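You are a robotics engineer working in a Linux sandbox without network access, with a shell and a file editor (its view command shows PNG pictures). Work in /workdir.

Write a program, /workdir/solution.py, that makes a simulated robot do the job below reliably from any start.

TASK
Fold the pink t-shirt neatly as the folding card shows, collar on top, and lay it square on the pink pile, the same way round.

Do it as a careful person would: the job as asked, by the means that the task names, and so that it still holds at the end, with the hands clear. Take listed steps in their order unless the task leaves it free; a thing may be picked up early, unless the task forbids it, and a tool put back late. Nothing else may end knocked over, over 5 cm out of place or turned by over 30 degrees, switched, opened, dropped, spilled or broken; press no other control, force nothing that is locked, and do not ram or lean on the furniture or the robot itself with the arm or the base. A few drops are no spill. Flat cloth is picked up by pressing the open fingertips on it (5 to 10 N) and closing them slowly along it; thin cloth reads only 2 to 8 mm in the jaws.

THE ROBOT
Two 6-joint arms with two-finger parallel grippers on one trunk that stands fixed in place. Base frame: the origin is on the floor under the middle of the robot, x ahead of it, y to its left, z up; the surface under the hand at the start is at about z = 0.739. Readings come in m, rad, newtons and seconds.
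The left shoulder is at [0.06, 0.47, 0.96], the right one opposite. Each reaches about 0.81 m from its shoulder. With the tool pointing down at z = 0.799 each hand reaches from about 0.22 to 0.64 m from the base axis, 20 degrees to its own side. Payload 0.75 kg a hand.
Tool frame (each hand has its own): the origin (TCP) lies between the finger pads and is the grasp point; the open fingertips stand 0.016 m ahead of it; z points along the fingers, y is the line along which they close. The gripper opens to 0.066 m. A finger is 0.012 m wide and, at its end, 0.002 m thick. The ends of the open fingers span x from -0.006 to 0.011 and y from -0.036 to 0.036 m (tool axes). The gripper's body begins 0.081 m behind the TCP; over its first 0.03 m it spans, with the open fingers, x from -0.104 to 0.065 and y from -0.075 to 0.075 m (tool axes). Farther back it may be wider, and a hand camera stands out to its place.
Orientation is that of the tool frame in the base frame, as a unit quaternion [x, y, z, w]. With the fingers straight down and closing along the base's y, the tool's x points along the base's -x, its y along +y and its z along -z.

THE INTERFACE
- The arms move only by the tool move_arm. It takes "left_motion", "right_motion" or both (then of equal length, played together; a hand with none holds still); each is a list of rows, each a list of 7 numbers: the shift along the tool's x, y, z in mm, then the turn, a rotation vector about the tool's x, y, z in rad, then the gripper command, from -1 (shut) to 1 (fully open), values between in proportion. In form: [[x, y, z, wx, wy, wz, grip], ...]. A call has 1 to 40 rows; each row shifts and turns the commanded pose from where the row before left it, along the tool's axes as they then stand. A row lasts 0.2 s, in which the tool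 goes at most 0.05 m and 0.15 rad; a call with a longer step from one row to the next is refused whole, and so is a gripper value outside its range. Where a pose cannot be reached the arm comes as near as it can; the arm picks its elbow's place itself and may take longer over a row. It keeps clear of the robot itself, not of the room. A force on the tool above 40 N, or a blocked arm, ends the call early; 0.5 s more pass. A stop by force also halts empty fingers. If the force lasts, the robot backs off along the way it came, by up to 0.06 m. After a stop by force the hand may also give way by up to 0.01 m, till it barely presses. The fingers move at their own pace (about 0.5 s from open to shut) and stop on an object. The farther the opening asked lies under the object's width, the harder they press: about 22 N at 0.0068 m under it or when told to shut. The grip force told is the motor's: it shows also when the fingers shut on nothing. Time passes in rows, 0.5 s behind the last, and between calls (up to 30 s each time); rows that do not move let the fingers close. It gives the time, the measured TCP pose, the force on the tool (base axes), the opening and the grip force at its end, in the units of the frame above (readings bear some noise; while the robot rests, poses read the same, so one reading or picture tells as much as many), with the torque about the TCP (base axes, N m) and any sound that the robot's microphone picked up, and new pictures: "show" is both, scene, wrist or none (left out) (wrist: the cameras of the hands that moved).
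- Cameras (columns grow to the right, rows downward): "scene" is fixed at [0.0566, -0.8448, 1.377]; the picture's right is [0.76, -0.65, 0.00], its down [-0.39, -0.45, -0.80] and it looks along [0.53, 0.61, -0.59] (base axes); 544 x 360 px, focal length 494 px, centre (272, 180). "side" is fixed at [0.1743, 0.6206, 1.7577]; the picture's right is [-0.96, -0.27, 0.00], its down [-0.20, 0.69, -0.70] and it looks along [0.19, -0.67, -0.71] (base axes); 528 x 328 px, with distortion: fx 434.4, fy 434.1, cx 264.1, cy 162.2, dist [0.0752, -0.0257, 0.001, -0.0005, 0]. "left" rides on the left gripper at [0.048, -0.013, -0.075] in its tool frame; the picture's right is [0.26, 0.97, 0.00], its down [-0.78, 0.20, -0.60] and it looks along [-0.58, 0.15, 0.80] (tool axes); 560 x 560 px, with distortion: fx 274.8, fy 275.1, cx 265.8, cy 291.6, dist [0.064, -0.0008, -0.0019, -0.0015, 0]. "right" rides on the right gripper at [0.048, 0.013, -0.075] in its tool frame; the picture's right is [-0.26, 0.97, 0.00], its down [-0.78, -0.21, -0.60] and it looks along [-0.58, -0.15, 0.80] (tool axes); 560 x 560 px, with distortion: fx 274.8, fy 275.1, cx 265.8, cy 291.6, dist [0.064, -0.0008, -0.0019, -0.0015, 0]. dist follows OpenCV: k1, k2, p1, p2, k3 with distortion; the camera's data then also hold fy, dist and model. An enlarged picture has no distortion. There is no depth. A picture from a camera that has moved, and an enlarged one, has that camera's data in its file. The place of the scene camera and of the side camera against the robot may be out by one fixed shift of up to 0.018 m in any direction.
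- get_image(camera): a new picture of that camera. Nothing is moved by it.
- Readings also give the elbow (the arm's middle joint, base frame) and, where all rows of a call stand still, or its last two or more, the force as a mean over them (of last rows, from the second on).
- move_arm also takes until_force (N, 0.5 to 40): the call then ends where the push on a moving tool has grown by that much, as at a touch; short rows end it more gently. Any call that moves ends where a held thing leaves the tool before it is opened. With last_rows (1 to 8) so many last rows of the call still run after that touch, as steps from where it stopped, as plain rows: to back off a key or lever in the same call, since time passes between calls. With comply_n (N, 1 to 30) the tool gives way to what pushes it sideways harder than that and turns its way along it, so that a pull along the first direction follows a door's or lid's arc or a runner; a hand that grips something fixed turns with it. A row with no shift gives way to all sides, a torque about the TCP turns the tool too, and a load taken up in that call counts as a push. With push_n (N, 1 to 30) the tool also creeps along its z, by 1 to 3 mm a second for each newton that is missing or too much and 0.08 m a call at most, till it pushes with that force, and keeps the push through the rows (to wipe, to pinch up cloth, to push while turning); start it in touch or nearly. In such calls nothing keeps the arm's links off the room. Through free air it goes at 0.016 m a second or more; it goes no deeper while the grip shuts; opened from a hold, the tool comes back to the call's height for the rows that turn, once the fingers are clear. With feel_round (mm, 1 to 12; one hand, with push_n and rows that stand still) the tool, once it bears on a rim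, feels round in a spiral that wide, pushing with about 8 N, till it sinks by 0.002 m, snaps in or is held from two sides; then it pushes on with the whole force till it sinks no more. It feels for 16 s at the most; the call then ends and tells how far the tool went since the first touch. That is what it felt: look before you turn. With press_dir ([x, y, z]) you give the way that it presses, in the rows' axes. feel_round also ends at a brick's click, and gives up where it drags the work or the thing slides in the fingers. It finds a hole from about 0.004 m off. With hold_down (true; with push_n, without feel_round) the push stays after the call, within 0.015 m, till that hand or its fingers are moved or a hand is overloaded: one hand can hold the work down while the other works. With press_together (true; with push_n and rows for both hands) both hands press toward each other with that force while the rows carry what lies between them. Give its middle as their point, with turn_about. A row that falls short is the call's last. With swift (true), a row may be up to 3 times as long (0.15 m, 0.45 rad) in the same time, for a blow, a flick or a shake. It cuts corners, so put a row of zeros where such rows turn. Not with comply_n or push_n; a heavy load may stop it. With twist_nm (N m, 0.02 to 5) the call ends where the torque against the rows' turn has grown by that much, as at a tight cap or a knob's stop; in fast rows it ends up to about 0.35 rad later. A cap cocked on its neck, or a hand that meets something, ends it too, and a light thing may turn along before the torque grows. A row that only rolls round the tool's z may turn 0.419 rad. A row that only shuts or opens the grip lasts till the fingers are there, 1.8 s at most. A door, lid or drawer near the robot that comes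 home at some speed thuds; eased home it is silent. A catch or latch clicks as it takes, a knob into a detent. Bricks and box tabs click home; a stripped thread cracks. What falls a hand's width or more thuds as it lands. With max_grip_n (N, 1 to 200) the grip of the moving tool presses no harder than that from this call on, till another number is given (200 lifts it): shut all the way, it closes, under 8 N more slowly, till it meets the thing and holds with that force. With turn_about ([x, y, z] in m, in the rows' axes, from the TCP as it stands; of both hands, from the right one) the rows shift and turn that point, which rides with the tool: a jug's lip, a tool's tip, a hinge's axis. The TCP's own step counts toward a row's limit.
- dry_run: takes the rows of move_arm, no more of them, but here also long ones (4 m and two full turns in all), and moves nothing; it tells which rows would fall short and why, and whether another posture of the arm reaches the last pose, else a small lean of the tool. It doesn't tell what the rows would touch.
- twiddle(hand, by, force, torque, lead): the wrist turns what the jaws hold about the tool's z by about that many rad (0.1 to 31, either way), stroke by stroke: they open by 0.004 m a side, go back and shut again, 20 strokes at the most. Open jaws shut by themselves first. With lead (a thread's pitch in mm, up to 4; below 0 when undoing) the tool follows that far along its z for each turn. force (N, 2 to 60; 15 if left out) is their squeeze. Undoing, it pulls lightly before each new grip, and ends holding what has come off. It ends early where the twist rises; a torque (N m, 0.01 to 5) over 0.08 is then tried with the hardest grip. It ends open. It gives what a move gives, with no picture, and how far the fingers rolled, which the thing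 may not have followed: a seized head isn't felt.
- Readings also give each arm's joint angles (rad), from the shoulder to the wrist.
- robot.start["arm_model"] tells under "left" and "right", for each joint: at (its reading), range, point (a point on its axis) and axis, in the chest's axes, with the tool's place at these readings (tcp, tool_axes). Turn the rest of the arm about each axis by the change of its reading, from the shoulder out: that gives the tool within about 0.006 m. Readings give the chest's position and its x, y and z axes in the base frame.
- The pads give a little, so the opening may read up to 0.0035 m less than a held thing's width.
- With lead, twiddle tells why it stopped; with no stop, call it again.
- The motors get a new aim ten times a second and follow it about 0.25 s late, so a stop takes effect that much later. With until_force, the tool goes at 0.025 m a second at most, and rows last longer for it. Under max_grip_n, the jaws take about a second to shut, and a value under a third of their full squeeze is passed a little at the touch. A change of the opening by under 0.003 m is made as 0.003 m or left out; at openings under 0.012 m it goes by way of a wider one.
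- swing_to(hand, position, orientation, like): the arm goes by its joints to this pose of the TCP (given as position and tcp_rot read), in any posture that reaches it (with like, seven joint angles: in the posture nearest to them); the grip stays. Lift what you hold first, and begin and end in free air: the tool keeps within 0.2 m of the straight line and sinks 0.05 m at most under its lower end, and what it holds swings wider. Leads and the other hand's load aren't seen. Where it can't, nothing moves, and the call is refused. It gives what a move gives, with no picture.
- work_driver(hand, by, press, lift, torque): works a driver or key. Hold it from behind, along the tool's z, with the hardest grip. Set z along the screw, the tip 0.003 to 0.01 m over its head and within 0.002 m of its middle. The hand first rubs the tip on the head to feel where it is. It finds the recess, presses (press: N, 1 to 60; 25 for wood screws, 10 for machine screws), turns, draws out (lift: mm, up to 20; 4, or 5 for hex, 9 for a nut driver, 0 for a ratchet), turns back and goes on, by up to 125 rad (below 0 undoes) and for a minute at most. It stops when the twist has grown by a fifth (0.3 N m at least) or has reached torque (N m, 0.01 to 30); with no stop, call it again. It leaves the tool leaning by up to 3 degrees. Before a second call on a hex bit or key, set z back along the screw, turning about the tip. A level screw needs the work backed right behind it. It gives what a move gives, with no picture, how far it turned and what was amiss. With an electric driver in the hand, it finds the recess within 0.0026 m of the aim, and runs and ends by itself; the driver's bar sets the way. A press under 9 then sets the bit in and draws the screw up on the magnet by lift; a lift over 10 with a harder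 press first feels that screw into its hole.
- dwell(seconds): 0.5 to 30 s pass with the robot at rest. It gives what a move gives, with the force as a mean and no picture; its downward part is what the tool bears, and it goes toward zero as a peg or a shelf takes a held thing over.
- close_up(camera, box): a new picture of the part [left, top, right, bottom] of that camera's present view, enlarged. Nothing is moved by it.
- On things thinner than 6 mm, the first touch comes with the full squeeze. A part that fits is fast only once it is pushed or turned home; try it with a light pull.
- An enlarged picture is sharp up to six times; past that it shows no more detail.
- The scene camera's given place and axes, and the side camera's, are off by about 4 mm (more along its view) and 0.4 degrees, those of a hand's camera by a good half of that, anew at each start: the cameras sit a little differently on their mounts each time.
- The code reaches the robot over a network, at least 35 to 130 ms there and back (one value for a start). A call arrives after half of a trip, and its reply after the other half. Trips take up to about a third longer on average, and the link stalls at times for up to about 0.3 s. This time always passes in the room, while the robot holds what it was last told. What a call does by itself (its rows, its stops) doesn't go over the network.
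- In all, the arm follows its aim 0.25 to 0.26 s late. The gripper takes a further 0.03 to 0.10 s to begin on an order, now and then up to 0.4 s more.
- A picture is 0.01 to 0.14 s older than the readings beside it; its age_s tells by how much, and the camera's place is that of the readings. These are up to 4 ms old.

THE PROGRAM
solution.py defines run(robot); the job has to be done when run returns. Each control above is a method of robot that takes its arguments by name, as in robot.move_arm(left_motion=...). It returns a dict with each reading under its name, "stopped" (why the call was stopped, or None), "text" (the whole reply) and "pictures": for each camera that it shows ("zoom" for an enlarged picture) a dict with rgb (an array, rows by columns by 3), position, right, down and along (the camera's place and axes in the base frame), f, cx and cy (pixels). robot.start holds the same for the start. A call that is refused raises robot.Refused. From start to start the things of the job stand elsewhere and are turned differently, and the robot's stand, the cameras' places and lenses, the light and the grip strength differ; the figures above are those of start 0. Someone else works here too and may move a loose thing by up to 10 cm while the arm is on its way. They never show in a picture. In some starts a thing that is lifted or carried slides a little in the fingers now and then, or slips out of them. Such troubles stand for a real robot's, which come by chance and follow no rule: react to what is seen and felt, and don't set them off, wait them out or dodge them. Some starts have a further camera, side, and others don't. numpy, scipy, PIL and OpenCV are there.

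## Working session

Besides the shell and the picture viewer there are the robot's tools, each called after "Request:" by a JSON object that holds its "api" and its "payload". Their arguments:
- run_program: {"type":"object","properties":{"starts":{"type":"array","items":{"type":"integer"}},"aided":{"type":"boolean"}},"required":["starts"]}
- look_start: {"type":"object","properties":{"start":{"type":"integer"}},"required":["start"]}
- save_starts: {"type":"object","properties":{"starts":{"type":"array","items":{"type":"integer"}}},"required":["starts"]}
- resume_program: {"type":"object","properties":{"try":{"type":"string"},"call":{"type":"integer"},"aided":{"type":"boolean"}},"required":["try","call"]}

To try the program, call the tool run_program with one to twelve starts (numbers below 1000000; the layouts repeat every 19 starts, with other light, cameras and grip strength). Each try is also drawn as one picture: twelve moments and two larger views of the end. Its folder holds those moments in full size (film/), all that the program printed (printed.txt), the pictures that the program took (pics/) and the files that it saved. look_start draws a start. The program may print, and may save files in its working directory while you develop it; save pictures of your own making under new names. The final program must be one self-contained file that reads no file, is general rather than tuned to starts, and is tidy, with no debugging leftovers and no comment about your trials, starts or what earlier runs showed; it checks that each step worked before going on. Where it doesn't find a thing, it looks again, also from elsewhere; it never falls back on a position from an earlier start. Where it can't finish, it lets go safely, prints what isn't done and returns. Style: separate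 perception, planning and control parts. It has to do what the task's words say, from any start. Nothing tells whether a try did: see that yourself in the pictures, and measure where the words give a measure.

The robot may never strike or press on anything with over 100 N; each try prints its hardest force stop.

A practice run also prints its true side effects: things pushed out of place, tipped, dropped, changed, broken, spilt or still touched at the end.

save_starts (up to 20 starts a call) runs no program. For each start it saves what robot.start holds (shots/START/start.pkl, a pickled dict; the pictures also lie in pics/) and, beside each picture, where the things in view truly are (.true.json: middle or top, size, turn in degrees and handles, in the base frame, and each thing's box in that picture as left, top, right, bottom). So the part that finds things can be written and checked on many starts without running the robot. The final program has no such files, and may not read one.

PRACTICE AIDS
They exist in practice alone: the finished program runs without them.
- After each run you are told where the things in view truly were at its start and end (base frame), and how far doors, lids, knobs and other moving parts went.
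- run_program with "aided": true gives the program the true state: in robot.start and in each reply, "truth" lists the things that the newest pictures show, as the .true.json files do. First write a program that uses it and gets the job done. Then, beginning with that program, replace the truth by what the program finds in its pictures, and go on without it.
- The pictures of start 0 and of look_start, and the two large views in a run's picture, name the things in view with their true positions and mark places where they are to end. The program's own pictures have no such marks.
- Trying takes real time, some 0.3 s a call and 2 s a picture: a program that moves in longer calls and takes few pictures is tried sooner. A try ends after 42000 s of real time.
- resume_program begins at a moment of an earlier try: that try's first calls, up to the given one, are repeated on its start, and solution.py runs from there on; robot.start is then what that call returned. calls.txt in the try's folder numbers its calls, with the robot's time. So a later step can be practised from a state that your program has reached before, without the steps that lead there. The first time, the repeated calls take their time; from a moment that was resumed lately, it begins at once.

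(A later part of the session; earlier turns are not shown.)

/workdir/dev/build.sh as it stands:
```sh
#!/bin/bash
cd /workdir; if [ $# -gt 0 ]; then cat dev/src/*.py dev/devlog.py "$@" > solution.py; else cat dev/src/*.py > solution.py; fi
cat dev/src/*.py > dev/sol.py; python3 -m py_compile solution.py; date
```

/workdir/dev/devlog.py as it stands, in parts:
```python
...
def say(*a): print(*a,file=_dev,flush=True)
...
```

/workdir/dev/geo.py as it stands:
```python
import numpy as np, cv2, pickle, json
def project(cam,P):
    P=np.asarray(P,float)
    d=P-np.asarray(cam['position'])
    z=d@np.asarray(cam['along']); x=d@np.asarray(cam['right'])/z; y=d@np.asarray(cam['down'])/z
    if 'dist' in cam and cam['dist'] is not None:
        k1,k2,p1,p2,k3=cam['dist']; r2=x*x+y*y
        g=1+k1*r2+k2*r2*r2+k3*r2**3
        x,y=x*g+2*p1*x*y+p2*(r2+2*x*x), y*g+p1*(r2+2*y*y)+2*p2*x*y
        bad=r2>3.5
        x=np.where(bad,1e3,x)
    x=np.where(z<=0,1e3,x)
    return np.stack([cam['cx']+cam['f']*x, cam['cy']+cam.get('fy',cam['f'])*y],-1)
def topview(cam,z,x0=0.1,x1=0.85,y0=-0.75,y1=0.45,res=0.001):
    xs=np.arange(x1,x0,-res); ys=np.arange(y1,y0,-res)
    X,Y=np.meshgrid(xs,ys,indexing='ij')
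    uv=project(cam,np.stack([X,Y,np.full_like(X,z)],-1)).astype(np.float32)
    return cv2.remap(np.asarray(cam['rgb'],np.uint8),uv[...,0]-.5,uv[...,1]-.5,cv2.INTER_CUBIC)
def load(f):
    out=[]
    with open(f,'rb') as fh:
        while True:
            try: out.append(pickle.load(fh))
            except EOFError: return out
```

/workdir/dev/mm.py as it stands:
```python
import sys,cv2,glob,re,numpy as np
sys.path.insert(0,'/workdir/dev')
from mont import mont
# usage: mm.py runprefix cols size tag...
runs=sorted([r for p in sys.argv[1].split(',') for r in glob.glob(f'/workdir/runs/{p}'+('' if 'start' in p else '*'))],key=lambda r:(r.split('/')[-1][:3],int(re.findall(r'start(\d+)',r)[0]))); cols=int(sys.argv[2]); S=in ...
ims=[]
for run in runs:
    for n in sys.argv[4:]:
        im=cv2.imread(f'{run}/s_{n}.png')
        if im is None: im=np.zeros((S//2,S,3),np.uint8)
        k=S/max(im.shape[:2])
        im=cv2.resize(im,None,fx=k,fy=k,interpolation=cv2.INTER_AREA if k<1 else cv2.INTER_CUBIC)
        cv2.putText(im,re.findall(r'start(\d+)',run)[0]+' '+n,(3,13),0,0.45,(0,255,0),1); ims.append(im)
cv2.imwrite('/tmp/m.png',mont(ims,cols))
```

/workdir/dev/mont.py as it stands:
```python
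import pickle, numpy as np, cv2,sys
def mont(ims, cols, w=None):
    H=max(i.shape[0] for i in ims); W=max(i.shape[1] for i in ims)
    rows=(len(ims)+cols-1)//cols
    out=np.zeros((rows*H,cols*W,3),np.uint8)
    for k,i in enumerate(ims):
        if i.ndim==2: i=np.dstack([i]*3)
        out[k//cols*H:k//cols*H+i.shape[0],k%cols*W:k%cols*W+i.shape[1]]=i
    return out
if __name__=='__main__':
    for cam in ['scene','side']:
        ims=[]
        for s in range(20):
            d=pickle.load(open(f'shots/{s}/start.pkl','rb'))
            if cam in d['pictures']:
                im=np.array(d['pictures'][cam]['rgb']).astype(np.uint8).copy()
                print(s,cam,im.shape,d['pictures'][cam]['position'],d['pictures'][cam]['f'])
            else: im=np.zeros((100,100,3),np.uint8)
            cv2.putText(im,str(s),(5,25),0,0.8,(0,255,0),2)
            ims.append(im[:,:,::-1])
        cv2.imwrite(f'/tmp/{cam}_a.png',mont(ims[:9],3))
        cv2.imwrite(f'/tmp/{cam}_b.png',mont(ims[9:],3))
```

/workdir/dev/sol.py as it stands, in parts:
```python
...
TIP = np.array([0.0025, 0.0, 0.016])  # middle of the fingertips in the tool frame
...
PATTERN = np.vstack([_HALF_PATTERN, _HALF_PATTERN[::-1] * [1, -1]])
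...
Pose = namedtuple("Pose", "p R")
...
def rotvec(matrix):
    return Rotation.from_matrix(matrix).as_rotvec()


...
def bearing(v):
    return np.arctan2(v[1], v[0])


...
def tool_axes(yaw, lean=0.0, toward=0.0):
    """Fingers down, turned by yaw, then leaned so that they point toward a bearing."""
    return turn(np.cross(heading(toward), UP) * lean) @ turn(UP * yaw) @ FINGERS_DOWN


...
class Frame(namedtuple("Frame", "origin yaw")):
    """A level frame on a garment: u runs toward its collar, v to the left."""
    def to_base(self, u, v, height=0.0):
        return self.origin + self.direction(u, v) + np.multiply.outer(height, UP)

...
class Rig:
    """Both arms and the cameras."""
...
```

```bash
cd /workdir; python3 dev/mm.py 005 6 260 r2 r3; ls start0/pics pics | head -40; cat runs/005_start66/dev.txt | tail -25; cat runs/005_start66/calls.txt | tail -25
```

```text
pics:

start0/pics:
000_left.json
000_left.png
000_right.json
000_right.png
000_scene.json
000_scene.png
000_side.json
000_side.png
[20] move 1s t=23.1 | l [212 118 803] e[ 2.5  1.  51.2] F[1 0 1] o35.6 | r [ 531 -209  799] e[-1.   0.4 46.8] F[0 1 2] o34.0 
[21] move 1s t=23.9 | l [212 118 803] e[ 2.6  0.8 50.8] F[ 1 -1  2] o35.6 
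[22] move 1s t=24.7 | l [212 118 803] e[ 2.6  0.8 50.8] F[ 1 -2  2] o35.6 
[23] move 1s t=25.6 | l [212 118 803] e[ 2.6  0.8 65.7] F[ 0 -1  2] o35.6 | r [ 529 -210  790] e[-2.7 -0.5 52.6] F[-6 -2  1] o34.0 
[24] move 1s t=26.4 | l [212 118 803] e[ 2.5  0.6 67.4] F[ 1 -1  3] o35.6 | r [ 529 -210  786] e[-3.4 -0.9 52.7] F[-4 -2  2] o34.0 
[25] move 1s t=27.1 | l [212 118 803] e[ 2.5  0.6 68.8] F[1 0 3] o35.6 | r [ 528 -211  781] e[-4.5 -1.3 51.3] F[-9 -3  2] o34.0 
[26] move 1s t=27.9 | l [212 118 803] e[ 2.5  0.6 70.4] F[ 1 -2  3] o35.6 | r [ 530 -210  780] e[-2.3 -0.7 53.7] F[-5 -2  2] o34.0 
[27] move 1s t=28.7 | l [212 118 801] e[ 2.7  0.8 70.7] F[1 0 2] o35.6 | r [ 529 -210  775] e[-3.  -0.9 52.3] F[-7 -4  2] o34.0 
[28] move 1s t=29.5 | l [212 118 801] e[ 2.8  0.8 72.4] F[1 0 2] o35.6 | r [ 530 -210  772] e[-1.9 -0.5 52.5] F[-9 -5  2] o34.0 
[29] move 1s t=30.3 | l [212 118 801] e[ 2.8  0.8 74.1] F[ 2 -1  3] o35.6 | r [ 534 -208  772] e[ 2.1  1.8 55.7] F[-1  0  1] o34.0 
[30] move 1s t=31.1 | l [212 118 801] e[ 2.8  0.8 75.7] F[ 1 -1  2] o35.6 | r [ 532 -209  766] e[-0.3  0.5 53.6] F[-8 -4  1] o34.0 
[31] move 1s t=31.9 | l [212 118 801] e[ 2.8  0.8 77.4] F[ 1 -1  2] o35.6 | r [ 533 -208  762] e[ 0.8  1.1 54.4] F[-8 -5  2] o34.0 
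[32] clos 1s t=None left
[33] clos 1s t=None right
[34] move 2s t=34.2 | l [220 111 799] e[ 0.2  2.1 75.3] F[-3  6  1] o0.0 | r [ 536 -197  762] e[-0.6  0.  54.1] F[-9 -6  2] o0.0 
[35] clos 1s t=None left
[36] clos 1s t=None right
[37] move 2s t=36.4 | l [228 104 850] e[ 0.3  1.6 73.6] F[-1  0 -3] o0.0 | r [ 540 -189  823] e[ 0.2 -1.4 47.2] F[ 1 -1 -3] o0.0 
[38] clos 1s t=None left
[39] clos 1s t=None right
[40] move 1s t=37.8 | l [225 110 827] e[ 0.5  4.5 76. ] F[ 0 -1  2] o0.0 | r [ 535 -191  801] e[-3.1  0.8 50.2] F[4 2 1] o0.0 
[41] move 1s t=39.4 | l [225 110 826] e[ 0.9  4.6 75.1] F[ 0 -1  3] o30.0 | r [ 535 -191  801] e[-3.3  0.6 50.1] F[0 1 0] o30.0 
[42] move 1s t=40.8 | l [220 116 867] e[ 0.1  7.4 70.8] F[ 0  0 -3] o60.1 | r [ 530 -196  838] e[-6.6  0.5 42.5] F[ 0  1 -4] o60.1 
[43] clos 1s t=None left
[44] clos 1s t=None right
20 23.1 s move_arm
21 23.9 s move_arm
22 24.7 s move_arm
23 25.6 s move_arm
24 26.4 s move_arm
25 27.1 s move_arm
26 27.9 s move_arm
27 28.7 s move_arm
28 29.5 s move_arm
29 30.3 s move_arm
30 31.1 s move_arm
31 31.9 s move_arm
32 31.9 s close_up
33 32.0 s close_up
34 34.2 s move_arm
35 34.3 s close_up
36 34.4 s close_up
37 36.4 s move_arm
38 36.5 s close_up
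39 36.6 s close_up
40 37.8 s move_arm
41 39.4 s move_arm
42 40.8 s move_arm
43 40.9 s close_up
44 41.0 s close_up[ WARN:0@0.108] global loadsave.cpp:275 findDecoder imread_('/workdir/runs/005_start180/s_r2.png'): can't open/read file: check file path/integrity
[ WARN:0@0.108] global loadsave.cpp:275 findDecoder imread_('/workdir/runs/005_start180/s_r3.png'): can't open/read file: check file path/integrity
```

View /workdir/start0/pics/000_scene.png

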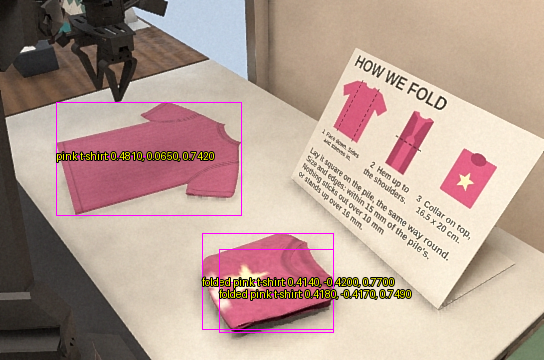

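View /workdir/start0/pics/000_side.png

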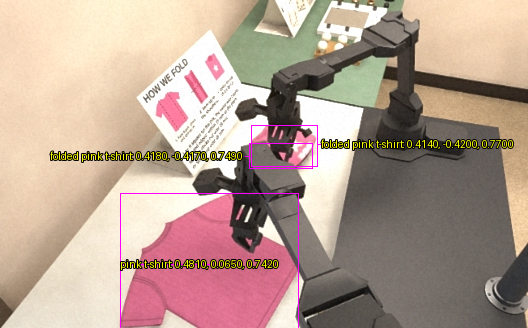

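```bash
cd /workdir; python3 - <<'E'
import pickle
f=open('runs/005_start66/log.pkl','rb'); L=[]
while True:
    try: L.append(pickle.load(f))
    except EOFError: break
for i in (19,20,21,23):
    n,kw,r=L[i]
    print(i,n,{k:len(v) if hasattr(v,'__len__') else v for k,v in kw.items()}); print(r['text']); print([k for k in r])
E
```

```text
19 move_arm {'left_motion': 13, 'right_motion': 13}
clock: 22.3
left_position: [0.2146, 0.1153, 0.8309]
left_tcp_rot: [-0.408, 0.913, -0.013, 0.016]
left_contact_force: [-0.8, 4.1, 1.3]
left_wrist_torque: [-0.03, 0.02, -0.04]
left_opening: 0.0356
left_grasp_force: 0.0
left_joint angles: [1.176, 0.328, 0.0, 1.948, -0.044, 0.838, 2.047]
left_elbow: [0.119, 0.3292, 1.2251]
right_position: [0.5349, -0.2169, 0.8306]
right_tcp_rot: [0.184, 0.983, 0.003, -0.017]
right_contact_force: [-9.2, -4.2, -0.3]
right_wrist_torque: [-0.03, -0.06, 0.08]
right_opening: 0.034
right_grasp_force: 0.0
right_joint angles: [0.48, 0.808, 0.0, 1.082, 0.028, 1.276, 0.841]
right_elbow: [0.2891, -0.3509, 1.1241]
left joints allow a turn about the tool's z of: [5.061, -0.873]
right joints allow a turn about the tool's z of: [2.094, -3.84]
chest position: [-0.0001, -0.0002, 0.9601]
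chest axes: [[1.0, 0.0, 0.0], [0.0, 1.0, 0.0], [0.0, 0.0, 1.0]]
['stopped', 'text', 'clock', 'left_position', 'left_tcp_rot', 'left_contact_force', 'left_wrist_torque', 'left_opening', 'left_grasp_force', 'left_joint angles', 'left_elbow', 'right_position', 'right_tcp_rot', 'right_contact_force', 'right_wrist_torque', 'right_opening', 'right_grasp_force', 'right_joint angles', 'right_elbow', "left joints allow a turn about the tool's z of", "right joints allow a turn about the tool's z of", 'chest position', 'chest axes', 'truth', 'pictures']
20 move_arm {'left_motion': 4, 'right_motion': 4}
clock: 23.1
left_position: [0.2144, 0.1142, 0.8188]
left_tcp_rot: [-0.408, 0.913, -0.016, 0.016]
left_contact_force: [0.9, -0.4, 1.2]
left_wrist_torque: [0.09, 0.02, -0.08]
left_opening: 0.0356
left_grasp_force: 0.0
left_joint angles: [1.178, 0.354, 0.0, 1.957, -0.044, 0.799, 2.047]
left_elbow: [0.121, 0.322, 1.221]
left hand out of reach, approached as far as the arm can: row 1 (row 1: the arm would meet the robot's body; short by 0.004 m and 0.0 rad)
right_position: [0.5345, -0.2168, 0.8135]
right_tcp_rot: [0.185, 0.983, 0.005, -0.014]
right_contact_force: [0.5, 0.6, 1.7]
right_wrist_torque: [0.0, 0.05, 0.05]
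right_opening: 0.034
right_grasp_force: 0.0
right_joint angles: [0.48, 0.824, 0.0, 1.11, 0.028, 1.225, 0.843]
right_elbow: [0.2911, -0.3501, 1.12]
left joints allow a turn about the tool's z of: [1.571, 0.0]
right joints allow a turn about the tool's z of: [2.094, -3.84]
chest position: [-0.0001, -0.0002, 0.9601]
chest axes: [[1.0, 0.0, 0.0], [0.0, 1.0, 0.0], [0.0, 0.0, 1.0]]
['stopped', 'text', 'clock', 'left_position', 'left_tcp_rot', 'left_contact_force', 'left_wrist_torque', 'left_opening', 'left_grasp_force', 'left_joint angles', 'left_elbow', 'left hand out of reach, approached as far as the arm can', 'right_position', 'right_tcp_rot', 'right_contact_force', 'right_wrist_torque', 'right_opening', 'right_grasp_force', 'right_joint angles', 'right_elbow', "left joints allow a turn about the tool's z of", "right joints allow a turn about the tool's z of", 'chest position', 'chest axes', 'truth', 'pictures']
21 move_arm {'left_motion': 1}
clock: 23.9
left_position: [0.2145, 0.114, 0.8184]
left_tcp_rot: [-0.408, 0.913, -0.016, 0.016]
left_contact_force: [1.2, -1.0, 2.3]
left_wrist_torque: [0.09, 0.06, -0.1]
left_opening: 0.0356
left_grasp_force: 0.1
left_joint angles: [1.178, 0.356, 0.0, 1.957, -0.044, 0.798, 2.047]
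left_elbow: [0.1211, 0.3222, 1.2199]
right_position: [0.5346, -0.2167, 0.8133]
right_tcp_rot: [0.185, 0.983, 0.005, -0.014]
right_contact_force: [1.3, 0.1, 2.0]
right_wrist_torque: [-0.05, 0.04, 0.1]
right_opening: 0.034
right_grasp_force: 0.1
right_joint angles: [0.48, 0.826, 0.0, 1.11, 0.028, 1.223, 0.843]
right_elbow: [0.2911, -0.3501, 1.12]
left joints allow a turn about the tool's z of: [1.571, 0.0]
chest position: [-0.0001, -0.0002, 0.9601]
chest axes: [[1.0, 0.0, 0.0], [0.0, 1.0, 0.0], [0.0, 0.0, 1.0]]
['stopped', 'text', 'clock', 'left_position', 'left_tcp_rot', 'left_contact_force', 'left_wrist_torque', 'left_opening', 'left_grasp_force', 'left_joint angles', 'left_elbow', 'right_position', 'right_tcp_rot', 'right_contact_force', 'right_wrist_torque', 'right_opening', 'right_grasp_force', 'right_joint angles', 'right_elbow', "left joints allow a turn about the tool's z of", 'chest position', 'chest axes', 'truth', 'pictures']
23 move_arm {'left_motion': 2, 'right_motion': 2}
clock: 25.6
left_position: [0.2145, 0.114, 0.8183]
left_tcp_rot: [-0.408, 0.913, -0.016, 0.016]
left_contact_force: [0.4, -1.0, 2.1]
left_wrist_torque: [0.07, 0.0, -0.06]
left_opening: 0.0356
left_grasp_force: 0.1
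left_joint angles: [1.178, 0.356, 0.0, 1.957, -0.044, 0.798, 2.047]
left_elbow: [0.1211, 0.3222, 1.2199]
left hand out of reach, approached as far as the arm can: row 1 (row 1: the arm would meet the robot's body; short by 0.008 m and 0.0 rad)
right_position: [0.5329, -0.2176, 0.8044]
right_tcp_rot: [0.185, 0.983, 0.003, -0.017]
right_contact_force: [-5.6, -1.6, 0.6]
right_wrist_torque: [-0.05, -0.07, 0.02]
right_opening: 0.034
right_grasp_force: 0.1
right_joint angles: [0.48, 0.838, 0.0, 1.117, 0.028, 1.211, 0.843]
right_elbow: [0.2929, -0.349, 1.116]
left joints allow a turn about the tool's z of: [1.571, 0.0]
right joints allow a turn about the tool's z of: [2.094, -3.84]
chest position: [-0.0001, -0.0002, 0.9601]
chest axes: [[1.0, 0.0, 0.0], [0.0, 1.0, 0.0], [0.0, 0.0, 1.0]]
['stopped', 'text', 'clock', 'left_position', 'left_tcp_rot', 'left_contact_force', 'left_wrist_torque', 'left_opening', 'left_grasp_force', 'left_joint angles', 'left_elbow', 'left hand out of reach, approached as far as the arm can', 'right_position', 'right_tcp_rot', 'right_contact_force', 'right_wrist_torque', 'right_opening', 'right_grasp_force', 'right_joint angles', 'right_elbow', "left joints allow a turn about the tool's z of", "right joints allow a turn about the tool's z of", 'chest position', 'chest axes', 'truth', 'pictures']
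```

View /tmp/m.png

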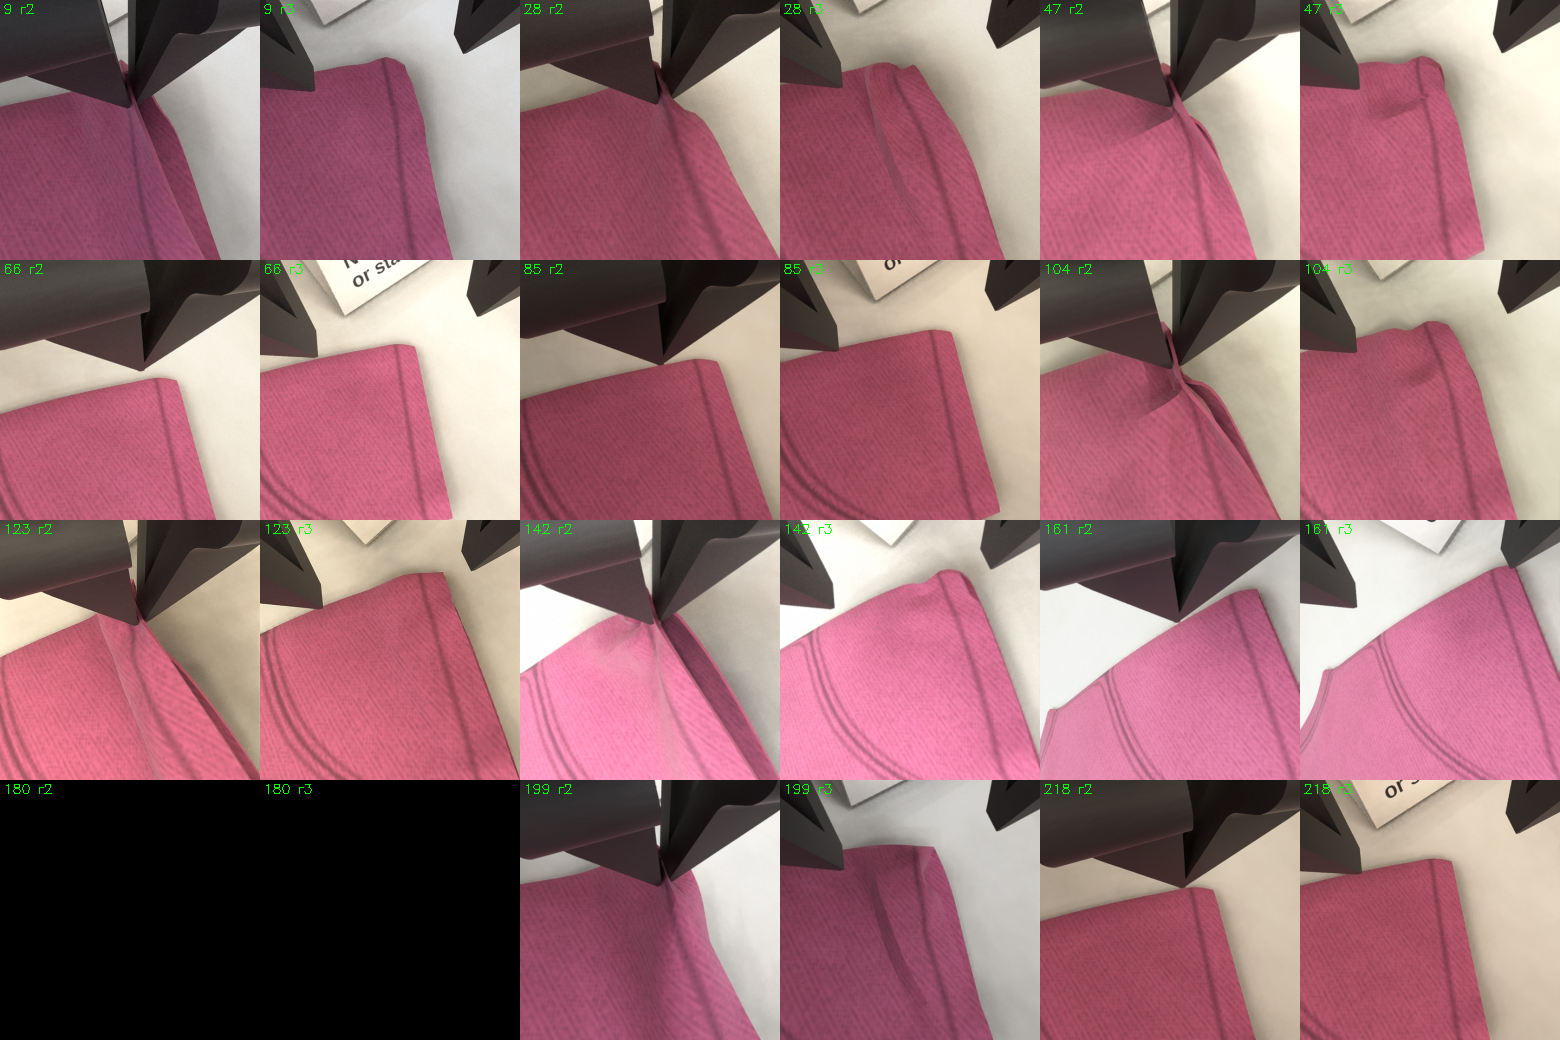

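```bash
cd /workdir; which gcc g++ cc clang; nproc; python3 -c "import numba" ; cat > dev/e5.py <<'E'
def run(robot):
    rig=Rig(robot)
    def rows(h,poses):
        c=rig.hands[h].read; out=[]
        for t in poses:
            n=Pose(t.p-t.R@TIP,t.R)
            out.append([float(v) for v in [*(c.R.T@(n.p-c.p)*1000),*rotvec(c.R.T@n.R),1]]); c=n
        return out
    first=True
    for h,ys in (('left',(-0.08,0.0,0.1,0.2)),('right',(-0.1,-0.3,-0.4,-0.47,-0.56))):
      for z in (0.735,0.78):
        for y in ys:
          for lean,tw in ((0,0),(20,0),(20,180),(40,0)):
            line=f'{h} z{z} y{y} lean{lean},{tw}: '
            for yaw in (-90,-45,0,45,90):
                R=tool_axes(np.radians(yaw),np.radians(lean),np.radians(tw))
                x0=0.27 if abs(y)<0.09 and lean==0 or tw==180 and abs(y)<.15 else 0.38
                try:
                    r=robot.dry_run(**{h+'_motion':rows(h,[Pose(np.array([x0,y,0.9]),R),Pose(np.array([x0,y,z]),R),Pose(np.array([0.08,y,z]),R)])})
                except robot.Refused as e:
                    say(e); continue
                if first: print(r); first=False
                t=r['text']; m=re.findall(r'row (\d): ([^;]*); short by ([\d.]+) m',t)
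                line+=f'| {yaw}: '+(' '.join(f"r{a} {b[-9:]} {0.08+float(c):.3f}" for a,b,c in m[:1]) if m else t[:40])
            say(line)
E
dev/build.sh dev/e5.py
```

```text
2
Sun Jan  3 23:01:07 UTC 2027which: no gcc in (/usr/local/sbin:/usr/local/bin:/usr/sbin:/usr/bin:/sbin:/bin)
which: no g++ in (/usr/local/sbin:/usr/local/bin:/usr/sbin:/usr/bin:/sbin:/bin)
which: no cc in (/usr/local/sbin:/usr/local/bin:/usr/sbin:/usr/bin:/sbin:/bin)
which: no clang in (/usr/local/sbin:/usr/local/bin:/usr/sbin:/usr/bin:/sbin:/bin)
Traceback (most recent call last):
  File "<string>", line 1, in <module>
    import numba
ModuleNotFoundError: No module named 'numba'
```

Request:
{"api": "run_program", "payload": {"starts": [9,0], "aided": true}}

```text
start 9: the program ran to its end; ended at 50 s after 360 calls; force stops 0; side effects: none; picture: runs/006_start9/film.png
truly, at the start (base frame, m): pink t-shirt middle [0.426, -0.003, 0.738], its own corners (two of the hem, then the upper outer ends) [[0.238, -0.174, 0.738], [0.206, 0.125, 0.739], [0.502, 0.237, 0.739], [0.551, -0.221, 0.739]], the middle of its top edge [0.605, 0.016, 0.738], 100% lying open; folded pink t-shirt middle [0.409, -0.4, 0.767], turned -87.0 degrees; folded pink t-shirt middle [0.414, -0.395, 0.746], turned -89.0 degrees; folding card middle [0.701, -0.404, 0.869], turned -87.0 degrees
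truly, at the end (base frame, m): pink t-shirt middle [0.426, -0.003, 0.738], its own corners (two of the hem, then the upper outer ends) [[0.238, -0.174, 0.738], [0.206, 0.125, 0.739], [0.502, 0.237, 0.739], [0.551, -0.221, 0.739]], the middle of its top edge [0.605, 0.016, 0.738], 100% lying open; folded pink t-shirt middle [0.409, -0.4, 0.767], turned -87.0 degrees; folded pink t-shirt middle [0.414, -0.395, 0.746], turned -89.0 degrees; folding card middle [0.701, -0.404, 0.869], turned -87.0 degrees
{'stopped': None, 'text': 'left hand would fall short: row 1, 3 (row 1: the arm is stretched; short by 0.011 m and 0.052 rad; no clear posture reaches the last pose from here)', 'left hand would fall short': 'row 1, 3 (row 1: the arm is stretched; short by 0.011 m and 0.052 rad; no clear posture reaches the last pose from here)', 'truth': [{'name': 'pink t-shirt', 'centre': [0.426, -0.003, 0.738], 'corners': [[0.206, 0.125, 0.739], [0.238, -0.174, 0.738], [0.551, -0.221, 0.739], [0.502, 0.237, 0.739]], 'top_z': 0.745, 'own_corners': [[0.238, -0.174, 0.738], [0.206, 0.125, 0.739], [0.502, 0.237, 0.739], [0.551, -0.221, 0.739]], 'lies_open': 1.0, 'neck': [0.605, 0.016, 0.738]}, {'name': 'folded pink t-shirt', 'centre': [0.409, -0.4, 0.767], 'size': [0.18, 0.199, 0.02], 'yaw': -87.0, 'tilt': 0, 'foot_top_z': [0.756, 0.777]}, {'name': 'folded pink t-shirt', 'centre': [0.414, -0.395, 0.746], 'size': [0.18, 0.199, 0.02], 'yaw': -89.0, 'tilt': 0, 'foot_top_z': [0.734, 0.758]}, {'name': 'folding card', 'centre': [0.701, -0.404, 0.869], 'size': [0.42, 0.193, 0.265], 'yaw': -87.0, 'tilt': 0, 'foot_top_z': [0.736, 1.002]}], 'pictures': {}}

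start 0: the program ran to its end; ended at 17 s after 360 calls; force stops 0; side effects: none; picture: runs/006_start0/film.png
truly, at the start (base frame, m): pink t-shirt middle [0.481, 0.065, 0.742], its own corners (two of the hem, then the upper outer ends) [[0.246, -0.031, 0.741], [0.32, 0.261, 0.742], [0.636, 0.263, 0.742], [0.523, -0.183, 0.742]], the middle of its top edge [0.656, 0.02, 0.741], 100% lying open; folded pink t-shirt middle [0.414, -0.42, 0.77], turned -107.0 degrees; folded pink t-shirt middle [0.418, -0.417, 0.749], turned -109.0 degrees
truly, at the end (base frame, m): pink t-shirt middle [0.481, 0.065, 0.742], its own corners (two of the hem, then the upper outer ends) [[0.246, -0.031, 0.741], [0.32, 0.261, 0.742], [0.636, 0.263, 0.742], [0.523, -0.183, 0.742]], the middle of its top edge [0.656, 0.02, 0.741], 100% lying open; folded pink t-shirt middle [0.414, -0.42, 0.77], turned -107.0 degrees; folded pink t-shirt middle [0.418, -0.417, 0.749], turned -109.0 degrees
{'stopped': None, 'text': 'left hand would fall short: row 1, 2, 3 (row 1: the arm would meet the other arm; short by 0.082 m and 0.489 rad; no clear posture reaches the last pose from here)', 'left hand would fall short': 'row 1, 2, 3 (row 1: the arm would meet the other arm; short by 0.082 m and 0.489 rad; no clear posture reaches the last pose from here)', 'truth': [{'name': 'pink t-shirt', 'centre': [0.481, 0.065, 0.742], 'corners': [[0.246, -0.031, 0.741], [0.523, -0.183, 0.742], [0.636, 0.263, 0.742], [0.32, 0.261, 0.742]], 'top_z': 0.748, 'own_corners': [[0.246, -0.031, 0.741], [0.32, 0.261, 0.742], [0.636, 0.263, 0.742], [0.523, -0.183, 0.742]], 'lies_open': 1.0, 'neck': [0.656, 0.02, 0.741]}, {'name': 'folded pink t-shirt', 'centre': [0.414, -0.42, 0.77],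 'size': [0.18, 0.199, 0.02], 'yaw': -107.0, 'tilt': 0, 'foot_top_z': [0.76, 0.78]}, {'name': 'folded pink t-shirt', 'centre': [0.418, -0.417, 0.749], 'size': [0.18, 0.199, 0.02], 'yaw': -109.0, 'tilt': 0, 'foot_top_z': [0.737, 0.762]}], 'pictures': {}}
```

```bash
cd /workdir; grep -v '^\[' runs/006_start9/dev.txt | grep -E 'left z0.735|right z0.78|right z0.735 y-0.1' | sed "s/ot's body/B/g; s/stretched/S/g; s/other arm/O/g"
```

```text
left z0.735 y-0.08 lean0,0: | -90: r1 S 0.091| -45: r1 S 0.093| 0: r1 S 0.092| 45: r1 S 0.088| 90: r1 S 0.085
left z0.735 y-0.08 lean20,0: | -90: r1 S 0.113| -45: r1 S 0.113| 0: r1 S 0.108| 45: r1 S 0.102| 90: r1 S 0.097
left z0.735 y-0.08 lean20,180: | -90: r1 S 0.123| -45: r1 S 0.133| 0: r1 S 0.135| 45: r1 S 0.137| 90: r1 S 0.136
left z0.735 y-0.08 lean40,0: | -90: r3 B 0.306| -45: r3 B 0.294| 0: r3 B 0.285| 45: r3 B 0.292| 90: r2 shoulder) 0.153
left z0.735 y0.0 lean0,0: | -90: r3 B 0.250| -45: r3 B 0.236| 0: r3 B 0.231| 45: r3 B 0.236| 90: r3 B 0.252
left z0.735 y0.0 lean20,0: | -90: r3 B 0.288| -45: r3 B 0.272| 0: r3 B 0.266| 45: r3 B 0.270| 90: r3 shoulder) 0.307
left z0.735 y0.0 lean20,180: | -90: r3 B 0.215| -45: r3 B 0.208| 0: r3 B 0.176| 45: r3 B 0.208| 90: r3 B 0.213
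left z0.735 y0.0 lean40,0: | -90: r3 B 0.306| -45: r3 B 0.294| 0: r3 B 0.285| 45: r3 B 0.292| 90: r1 shoulder) 0.084
left z0.735 y0.1 lean0,0: | -90: r3 B 0.251| -45: r3 B 0.236| 0: r3 B 0.233| 45: r3 B 0.236| 90: r3 B 0.252
left z0.735 y0.1 lean20,0: | -90: r3 B 0.288| -45: r3 B 0.272| 0: r3 B 0.266| 45: r3 B 0.270| 90: r3 shoulder) 0.333
left z0.735 y0.1 lean20,180: | -90: r3 B 0.213| -45: r3 B 0.208| 0: r3 B 0.175| 45: r3 B 0.208| 90: r3 B 0.213
left z0.735 y0.1 lean40,0: | -90: r3 B 0.306| -45: r3 B 0.294| 0: r3 B 0.299| 45: r3 shoulder) 0.305| 90: r1 shoulder) 0.088
left z0.735 y0.2 lean0,0: | -90: r3 B 0.252| -45: r3 B 0.236| 0: r3 B 0.234| 45: r3 B 0.236| 90: r3 B 0.252
left z0.735 y0.2 lean20,0: | -90: r3 B 0.288| -45: r3 B 0.272| 0: r3 B 0.265| 45: r3 B 0.272| 90: r3 shoulder) 0.357
left z0.735 y0.2 lean20,180: | -90: r3 B 0.213| -45: r3 B 0.207| 0: r3 B 0.176| 45: r3 B 0.207| 90: r3 B 0.213
left z0.735 y0.2 lean40,0: | -90: r3 B 0.306| -45: r3 B 0.299| 0: r3 B 0.302| 45: r2 shoulder) 0.122| 90: r1 shoulder) 0.087
right z0.735 y-0.1 lean0,0: | -90: r3 B 0.251| -45: r3 B 0.236| 0: r3 B 0.232| 45: r3 B 0.236| 90: r3 B 0.251
right z0.735 y-0.1 lean20,0: | -90: r3 shoulder) 0.333| -45: r3 B 0.270| 0: r3 B 0.265| 45: r3 B 0.270| 90: r3 B 0.286
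right z0.735 y-0.1 lean20,180: | -90: r3 B 0.213| -45: r3 B 0.208| 0: r3 B 0.175| 45: r3 B 0.208| 90: r3 B 0.213
right z0.735 y-0.1 lean40,0: | -90: r1 shoulder) 0.086| -45: r3 shoulder) 0.305| 0: r3 B 0.302| 45: r3 B 0.294| 90: r3 B 0.306
right z0.78 y-0.1 lean0,0: | -90: r3 B 0.230| -45: r3 B 0.224| 0: r3 B 0.190| 45: r3 B 0.224| 90: r3 B 0.231
right z0.78 y-0.1 lean20,0: | -90: r3 shoulder) 0.307| -45: r3 B 0.254| 0: r3 B 0.217| 45: r3 B 0.254| 90: r3 B 0.257
right z0.78 y-0.1 lean20,180: | -90: r3 B 0.210| -45: r3 B 0.203| 0: r3 B 0.179| 45: r3 B 0.203| 90: r3 B 0.210
right z0.78 y-0.1 lean40,0: | -90: r1 shoulder) 0.086| -45: r3 B 0.294| 0: r3 B 0.285| 45: r3 B 0.294| 90: r3 B 0.307
right z0.78 y-0.3 lean0,0: | -90: r3 B 0.231| -45: r3 B 0.225| 0: r3 B 0.191| 45: r3 B 0.225| 90: r3 B 0.234
right z0.78 y-0.3 lean20,0: | -90: r3 shoulder) 0.307| -45: r3 B 0.254| 0: r3 B 0.219| 45: r3 B 0.254| 90: r3 B 0.259
right z0.78 y-0.3 lean20,180: | -90: r3 B 0.212| -45: r3 B 0.203| 0: r3 B 0.180| 45: r3 B 0.203| 90: r3 B 0.212
right z0.78 y-0.3 lean40,0: | -90: r1 shoulder) 0.083| -45: r2 shoulder) 0.120| 0: r3 B 0.285| 45: r3 B 0.294| 90: r3 B 0.307
right z0.78 y-0.4 lean0,0: | -90: r3 B 0.235| -45: r3 B 0.227| 0: r3 B 0.194| 45: r3 B 0.225| 90: r3 B 0.234
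right z0.78 y-0.4 lean20,0: | -90: r3 B 0.274| -45: r3 B 0.262| 0: r3 B 0.231| 45: r3 B 0.254| 90: r3 B 0.269
right z0.78 y-0.4 lean20,180: | -90: r3 B 0.212| -45: r3 B 0.203| 0: r3 B 0.180| 45: r3 B 0.203| 90: r3 B 0.212
right z0.78 y-0.4 lean40,0: | -90: r2 shoulder) 0.179| -45: r2 shoulder) 0.144| 0: r3 shoulder) 0.305| 45: r3 B 0.294| 90: r3 B 0.307
right z0.78 y-0.47 lean0,0: | -90: r3 B 0.244| -45: r3 B 0.227| 0: r3 B 0.224| 45: r3 B 0.227| 90: r3 B 0.243
right z0.78 y-0.47 lean20,0: | -90: r3 B 0.280| -45: r3 B 0.263| 0: r3 B 0.263| 45: r3 s posture 0.276| 90: r3 B 0.278
right z0.78 y-0.47 lean20,180: | -90: r3 B 0.212| -45: r3 B 0.203| 0: r3 B 0.178| 45: r3 B 0.205| 90: r3 B 0.212
right z0.78 y-0.47 lean40,0: | -90: r2 s posture 0.176| -45: r3 B 0.294| 0: r2 s posture 0.175| 45: r3 B 0.294| 90: r3 B 0.307
right z0.78 y-0.56 lean0,0: | -90: r3 B 0.234| -45: r3 B 0.227| 0: r3 B 0.210| 45: r3 B 0.227| 90: r3 B 0.235
right z0.78 y-0.56 lean20,0: | -90: r3 B 0.262| -45: r3 B 0.251| 0: r3 B 0.242| 45: r3 B 0.260| 90: r3 shoulder) 0.282
right z0.78 y-0.56 lean20,180: | -90: r3 B 0.212| -45: r3 B 0.204| 0: r3 B 0.182| 45: r3 B 0.204| 90: r3 B 0.212
right z0.78 y-0.56 lean40,0: | -90: r3 B 0.307| -45: r3 B 0.294| 0: r3 B 0.285| 45: r2 shoulder) 0.138| 90: r2 shoulder) 0.187
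```

```bash
cd /workdir; grep -v '^\[' runs/006_start0/dev.txt | grep -E 'right z0.78 y-0.(3|47) lean0|right z0.735 y-0.3 lean0' | sed "s/ot's body/B/g; s/stretched/S/g; s/other arm/O/g"; ls shots/0 shots/0/pics; cat > /tmp/lay.py <<'E'
import json,glob,numpy as np,cv2,sys
sys.path.insert(0,'/workdir/dev')
from mont import mont
from sol import *
ims=[]
for s in range(19):
    T={}
    for f in glob.glob(f'shots/{s}/pics/*.true.json'):
        d=json.load(open(f)); d=d if isinstance(d,list) else d.get('things',d)
        for t in sorted(d,key=lambda t:t['centre'][2]):
            if t['name'] not in T or t['centre'][2]>T[t['name']]['centre'][2]: T[t['name']]=t
    im=np.full((230,330,3),255,np.uint8)
    P=lambda p:np.round(np.column_stack([(0.45-p[:,1])*250,(0.95-p[:,0])*250])).astype(np.int32)
    for x in np.arange(0.1,0.95,0.1): cv2.polylines(im,[P(np.array([[x,-1],[x,1]]))],0,(225,)*3)
    for y in np.arange(-0.8,0.45,0.1): cv2.polylines(im,[P(np.array([[0,y],[1,y]]))],0,(225,)*3 if abs(y)>.01 else (150,)*3)
    for n,t in T.items():
        if 'own_corners' in t:
            c=np.array(t['own_corners']); o=(c[0]+c[1])/2; fr=Frame(o,bearing(np.array(t['neck'])-o))
            cv2.polylines(im,[P(fr.to_base(*PATTERN.T))],1,(200,0,200)); a=f"{s} hem {o[0]:.2f},{o[1]:.2f},{np.degrees(fr.yaw):.0f}"
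        elif 'size' in t:
            fr=Frame(np.array(t['centre']),np.radians(t['yaw'])); q=np.array([[1,1],[1,-1],[-1,-1],[-1,1]])*np.array(t['size'][:2])/2
            cv2.polylines(im,[P(fr.to_base(*q.T))],1,(0,0,0) if 'card' in n else (0,0,255))
            if 'fold' not in n: print(s,n)
    cv2.polylines(im,[P(np.array([[.245,-1],[.245,1]]))],0,(255,150,0))
    cv2.putText(im,a,(3,222),0,0.45,(0,100,0)); ims.append(im)
cv2.imwrite('/tmp/m.png',mont(ims,5))
E
python3 /tmp/lay.py
```

```text
right z0.735 y-0.3 lean0,0: | -90: r3 B 0.252| -45: r3 B 0.236| 0: r3 B 0.235| 45: r3 B 0.236| 90: r3 B 0.252
right z0.78 y-0.3 lean0,0: | -90: r3 B 0.234| -45: r3 B 0.227| 0: r3 B 0.193| 45: r3 B 0.227| 90: r3 B 0.234
right z0.78 y-0.47 lean0,0: | -90: r3 B 0.244| -45: r3 B 0.229| 0: r3 B 0.225| 45: r3 B 0.228| 90: r3 B 0.243
shots/0:
pics
start.pkl

shots/0/pics:
000_left.json
000_left.png
000_left.true.json
000_right.json
000_right.png
000_right.true.json
000_scene.json
000_scene.png
000_scene.true.json
000_side.json
000_side.png
000_side.true.json
```

View /tmp/m.png

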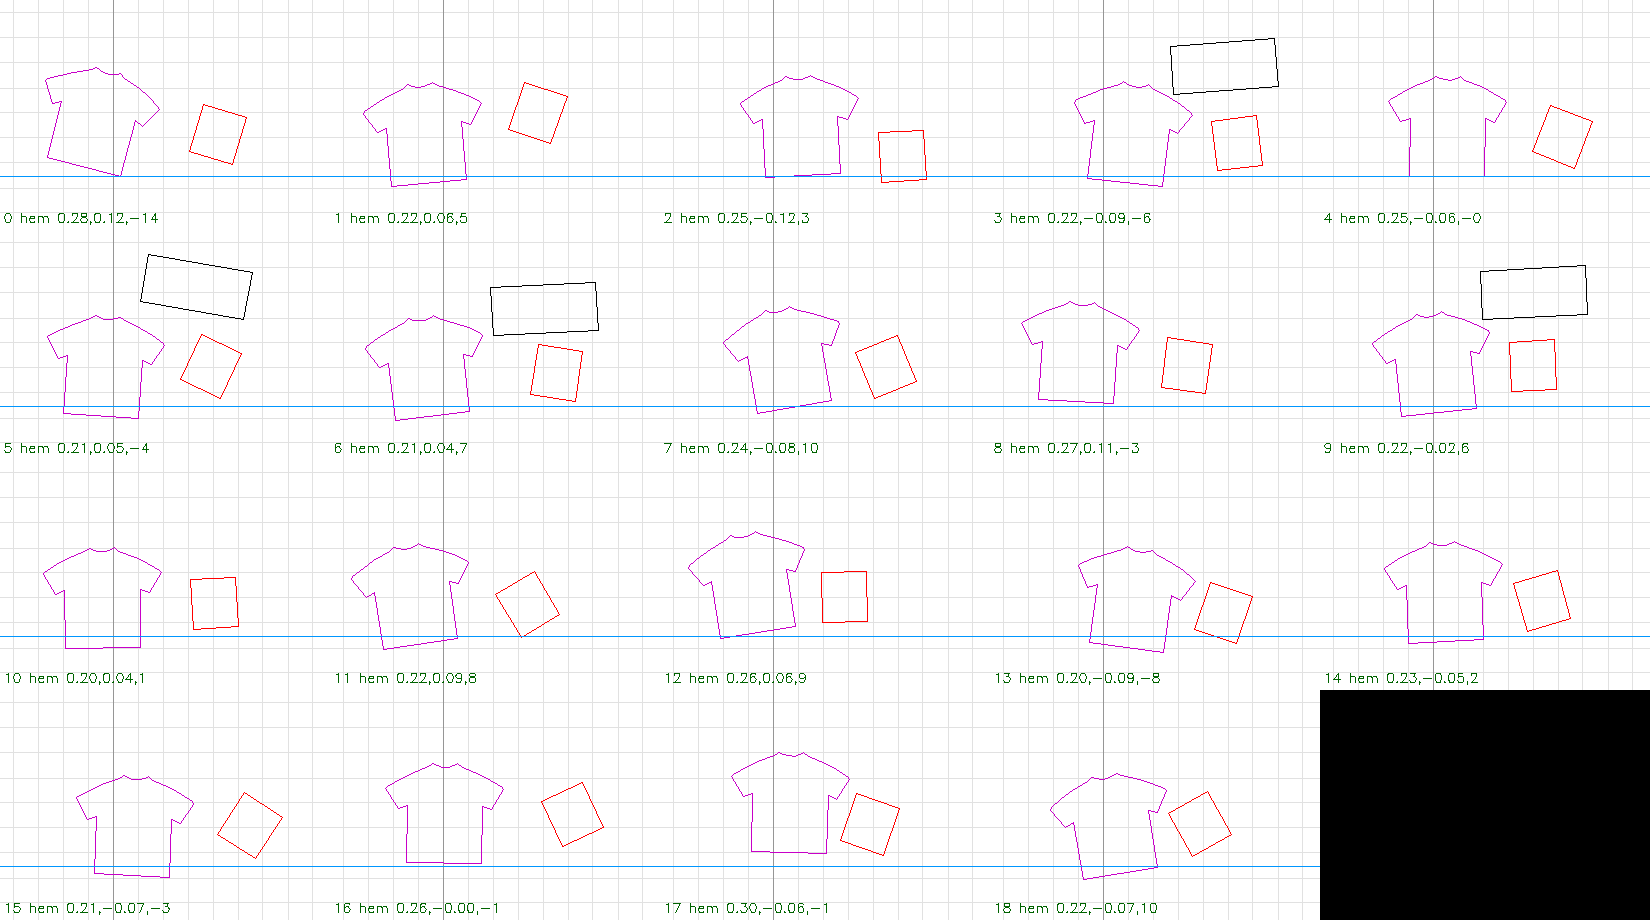

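```bash
cd /workdir; ls runs/005_start9; python3 - <<'E'
import pickle,glob,re,numpy as np
C={}
for f in sorted(glob.glob('runs/*/log.pkl')):
    s=int(re.findall(r'start(\d+)',f)[0]); h=open(f,'rb')
    while True:
        try: r=pickle.load(h)
        except Exception: break
        r=r[2] if isinstance(r,tuple) else None
        if not r: continue
        for t in r.get('truth') or []:
            if 'card' in t['name']: C[s%19]=t
for s in sorted(C):
    t=C[s]; a=np.radians(t['yaw']); c=np.array(t['centre'][:2]); e=np.array([np.cos(a),np.sin(a)]); n=np.array([-e[1],e[0]])
    print(s,c,t['yaw'],'near-left foot',np.round(c-0.21*e-0.0965*n,3),'ridge end',np.round(c-0.21*e,3))
E
grep -n "^def " dev/geo.py
```

```text
calls.txt
dev.txt
film
film.png
log.pkl
pics
printed.txt
s_l0.png
s_l1.png
s_l2.png
s_l3.png
s_r0.png
s_r1.png
s_r2.png
s_r3.png
solution.py
0 [ 0.712 -0.442] -99.0 near-left foot [ 0.65  -0.219] ridge end [ 0.745 -0.235]
1 [ 0.776 -0.366] -89.0 near-left foot [ 0.676 -0.158] ridge end [ 0.772 -0.156]
2 [ 0.678 -0.627] -96.0 near-left foot [ 0.604 -0.408] ridge end [ 0.7   -0.418]
3 [ 0.686 -0.485] -86.0 near-left foot [ 0.575 -0.282] ridge end [ 0.671 -0.276]
4 [ 0.712 -0.526] -89.0 near-left foot [ 0.612 -0.318] ridge end [ 0.708 -0.316]
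5 [ 0.724 -0.333] -100.0 near-left foot [ 0.665 -0.109] ridge end [ 0.76  -0.126]
6 [ 0.636 -0.406] -87.0 near-left foot [ 0.529 -0.201] ridge end [ 0.625 -0.196]
7 [ 0.72  -0.485] -84.0 near-left foot [ 0.602 -0.286] ridge end [ 0.698 -0.276]
8 [ 0.742 -0.422] -70.0 near-left foot [ 0.579 -0.258] ridge end [ 0.67  -0.225]
9 [ 0.701 -0.404] -87.0 near-left foot [ 0.594 -0.199] ridge end [ 0.69  -0.194]
10 [ 0.698 -0.46 ] -88.0 near-left foot [ 0.594 -0.253] ridge end [ 0.691 -0.25 ]
11 [ 0.649 -0.389] -86.0 near-left foot [ 0.538 -0.186] ridge end [ 0.634 -0.18 ]
13 [ 0.684 -0.602] -92.0 near-left foot [ 0.595 -0.389] ridge end [ 0.691 -0.392]
14 [ 0.66  -0.445] -95.0 near-left foot [ 0.582 -0.227] ridge end [ 0.678 -0.236]
15 [ 0.776 -0.556] -92.0 near-left foot [ 0.687 -0.343] ridge end [ 0.783 -0.346]
17 [ 0.724 -0.493] -93.0 near-left foot [ 0.639 -0.278] ridge end [ 0.735 -0.283]
2:def project(cam,P):
14:def topview(cam,z,x0=0.1,x1=0.85,y0=-0.75,y1=0.45,res=0.001):
19:def load(f):
```

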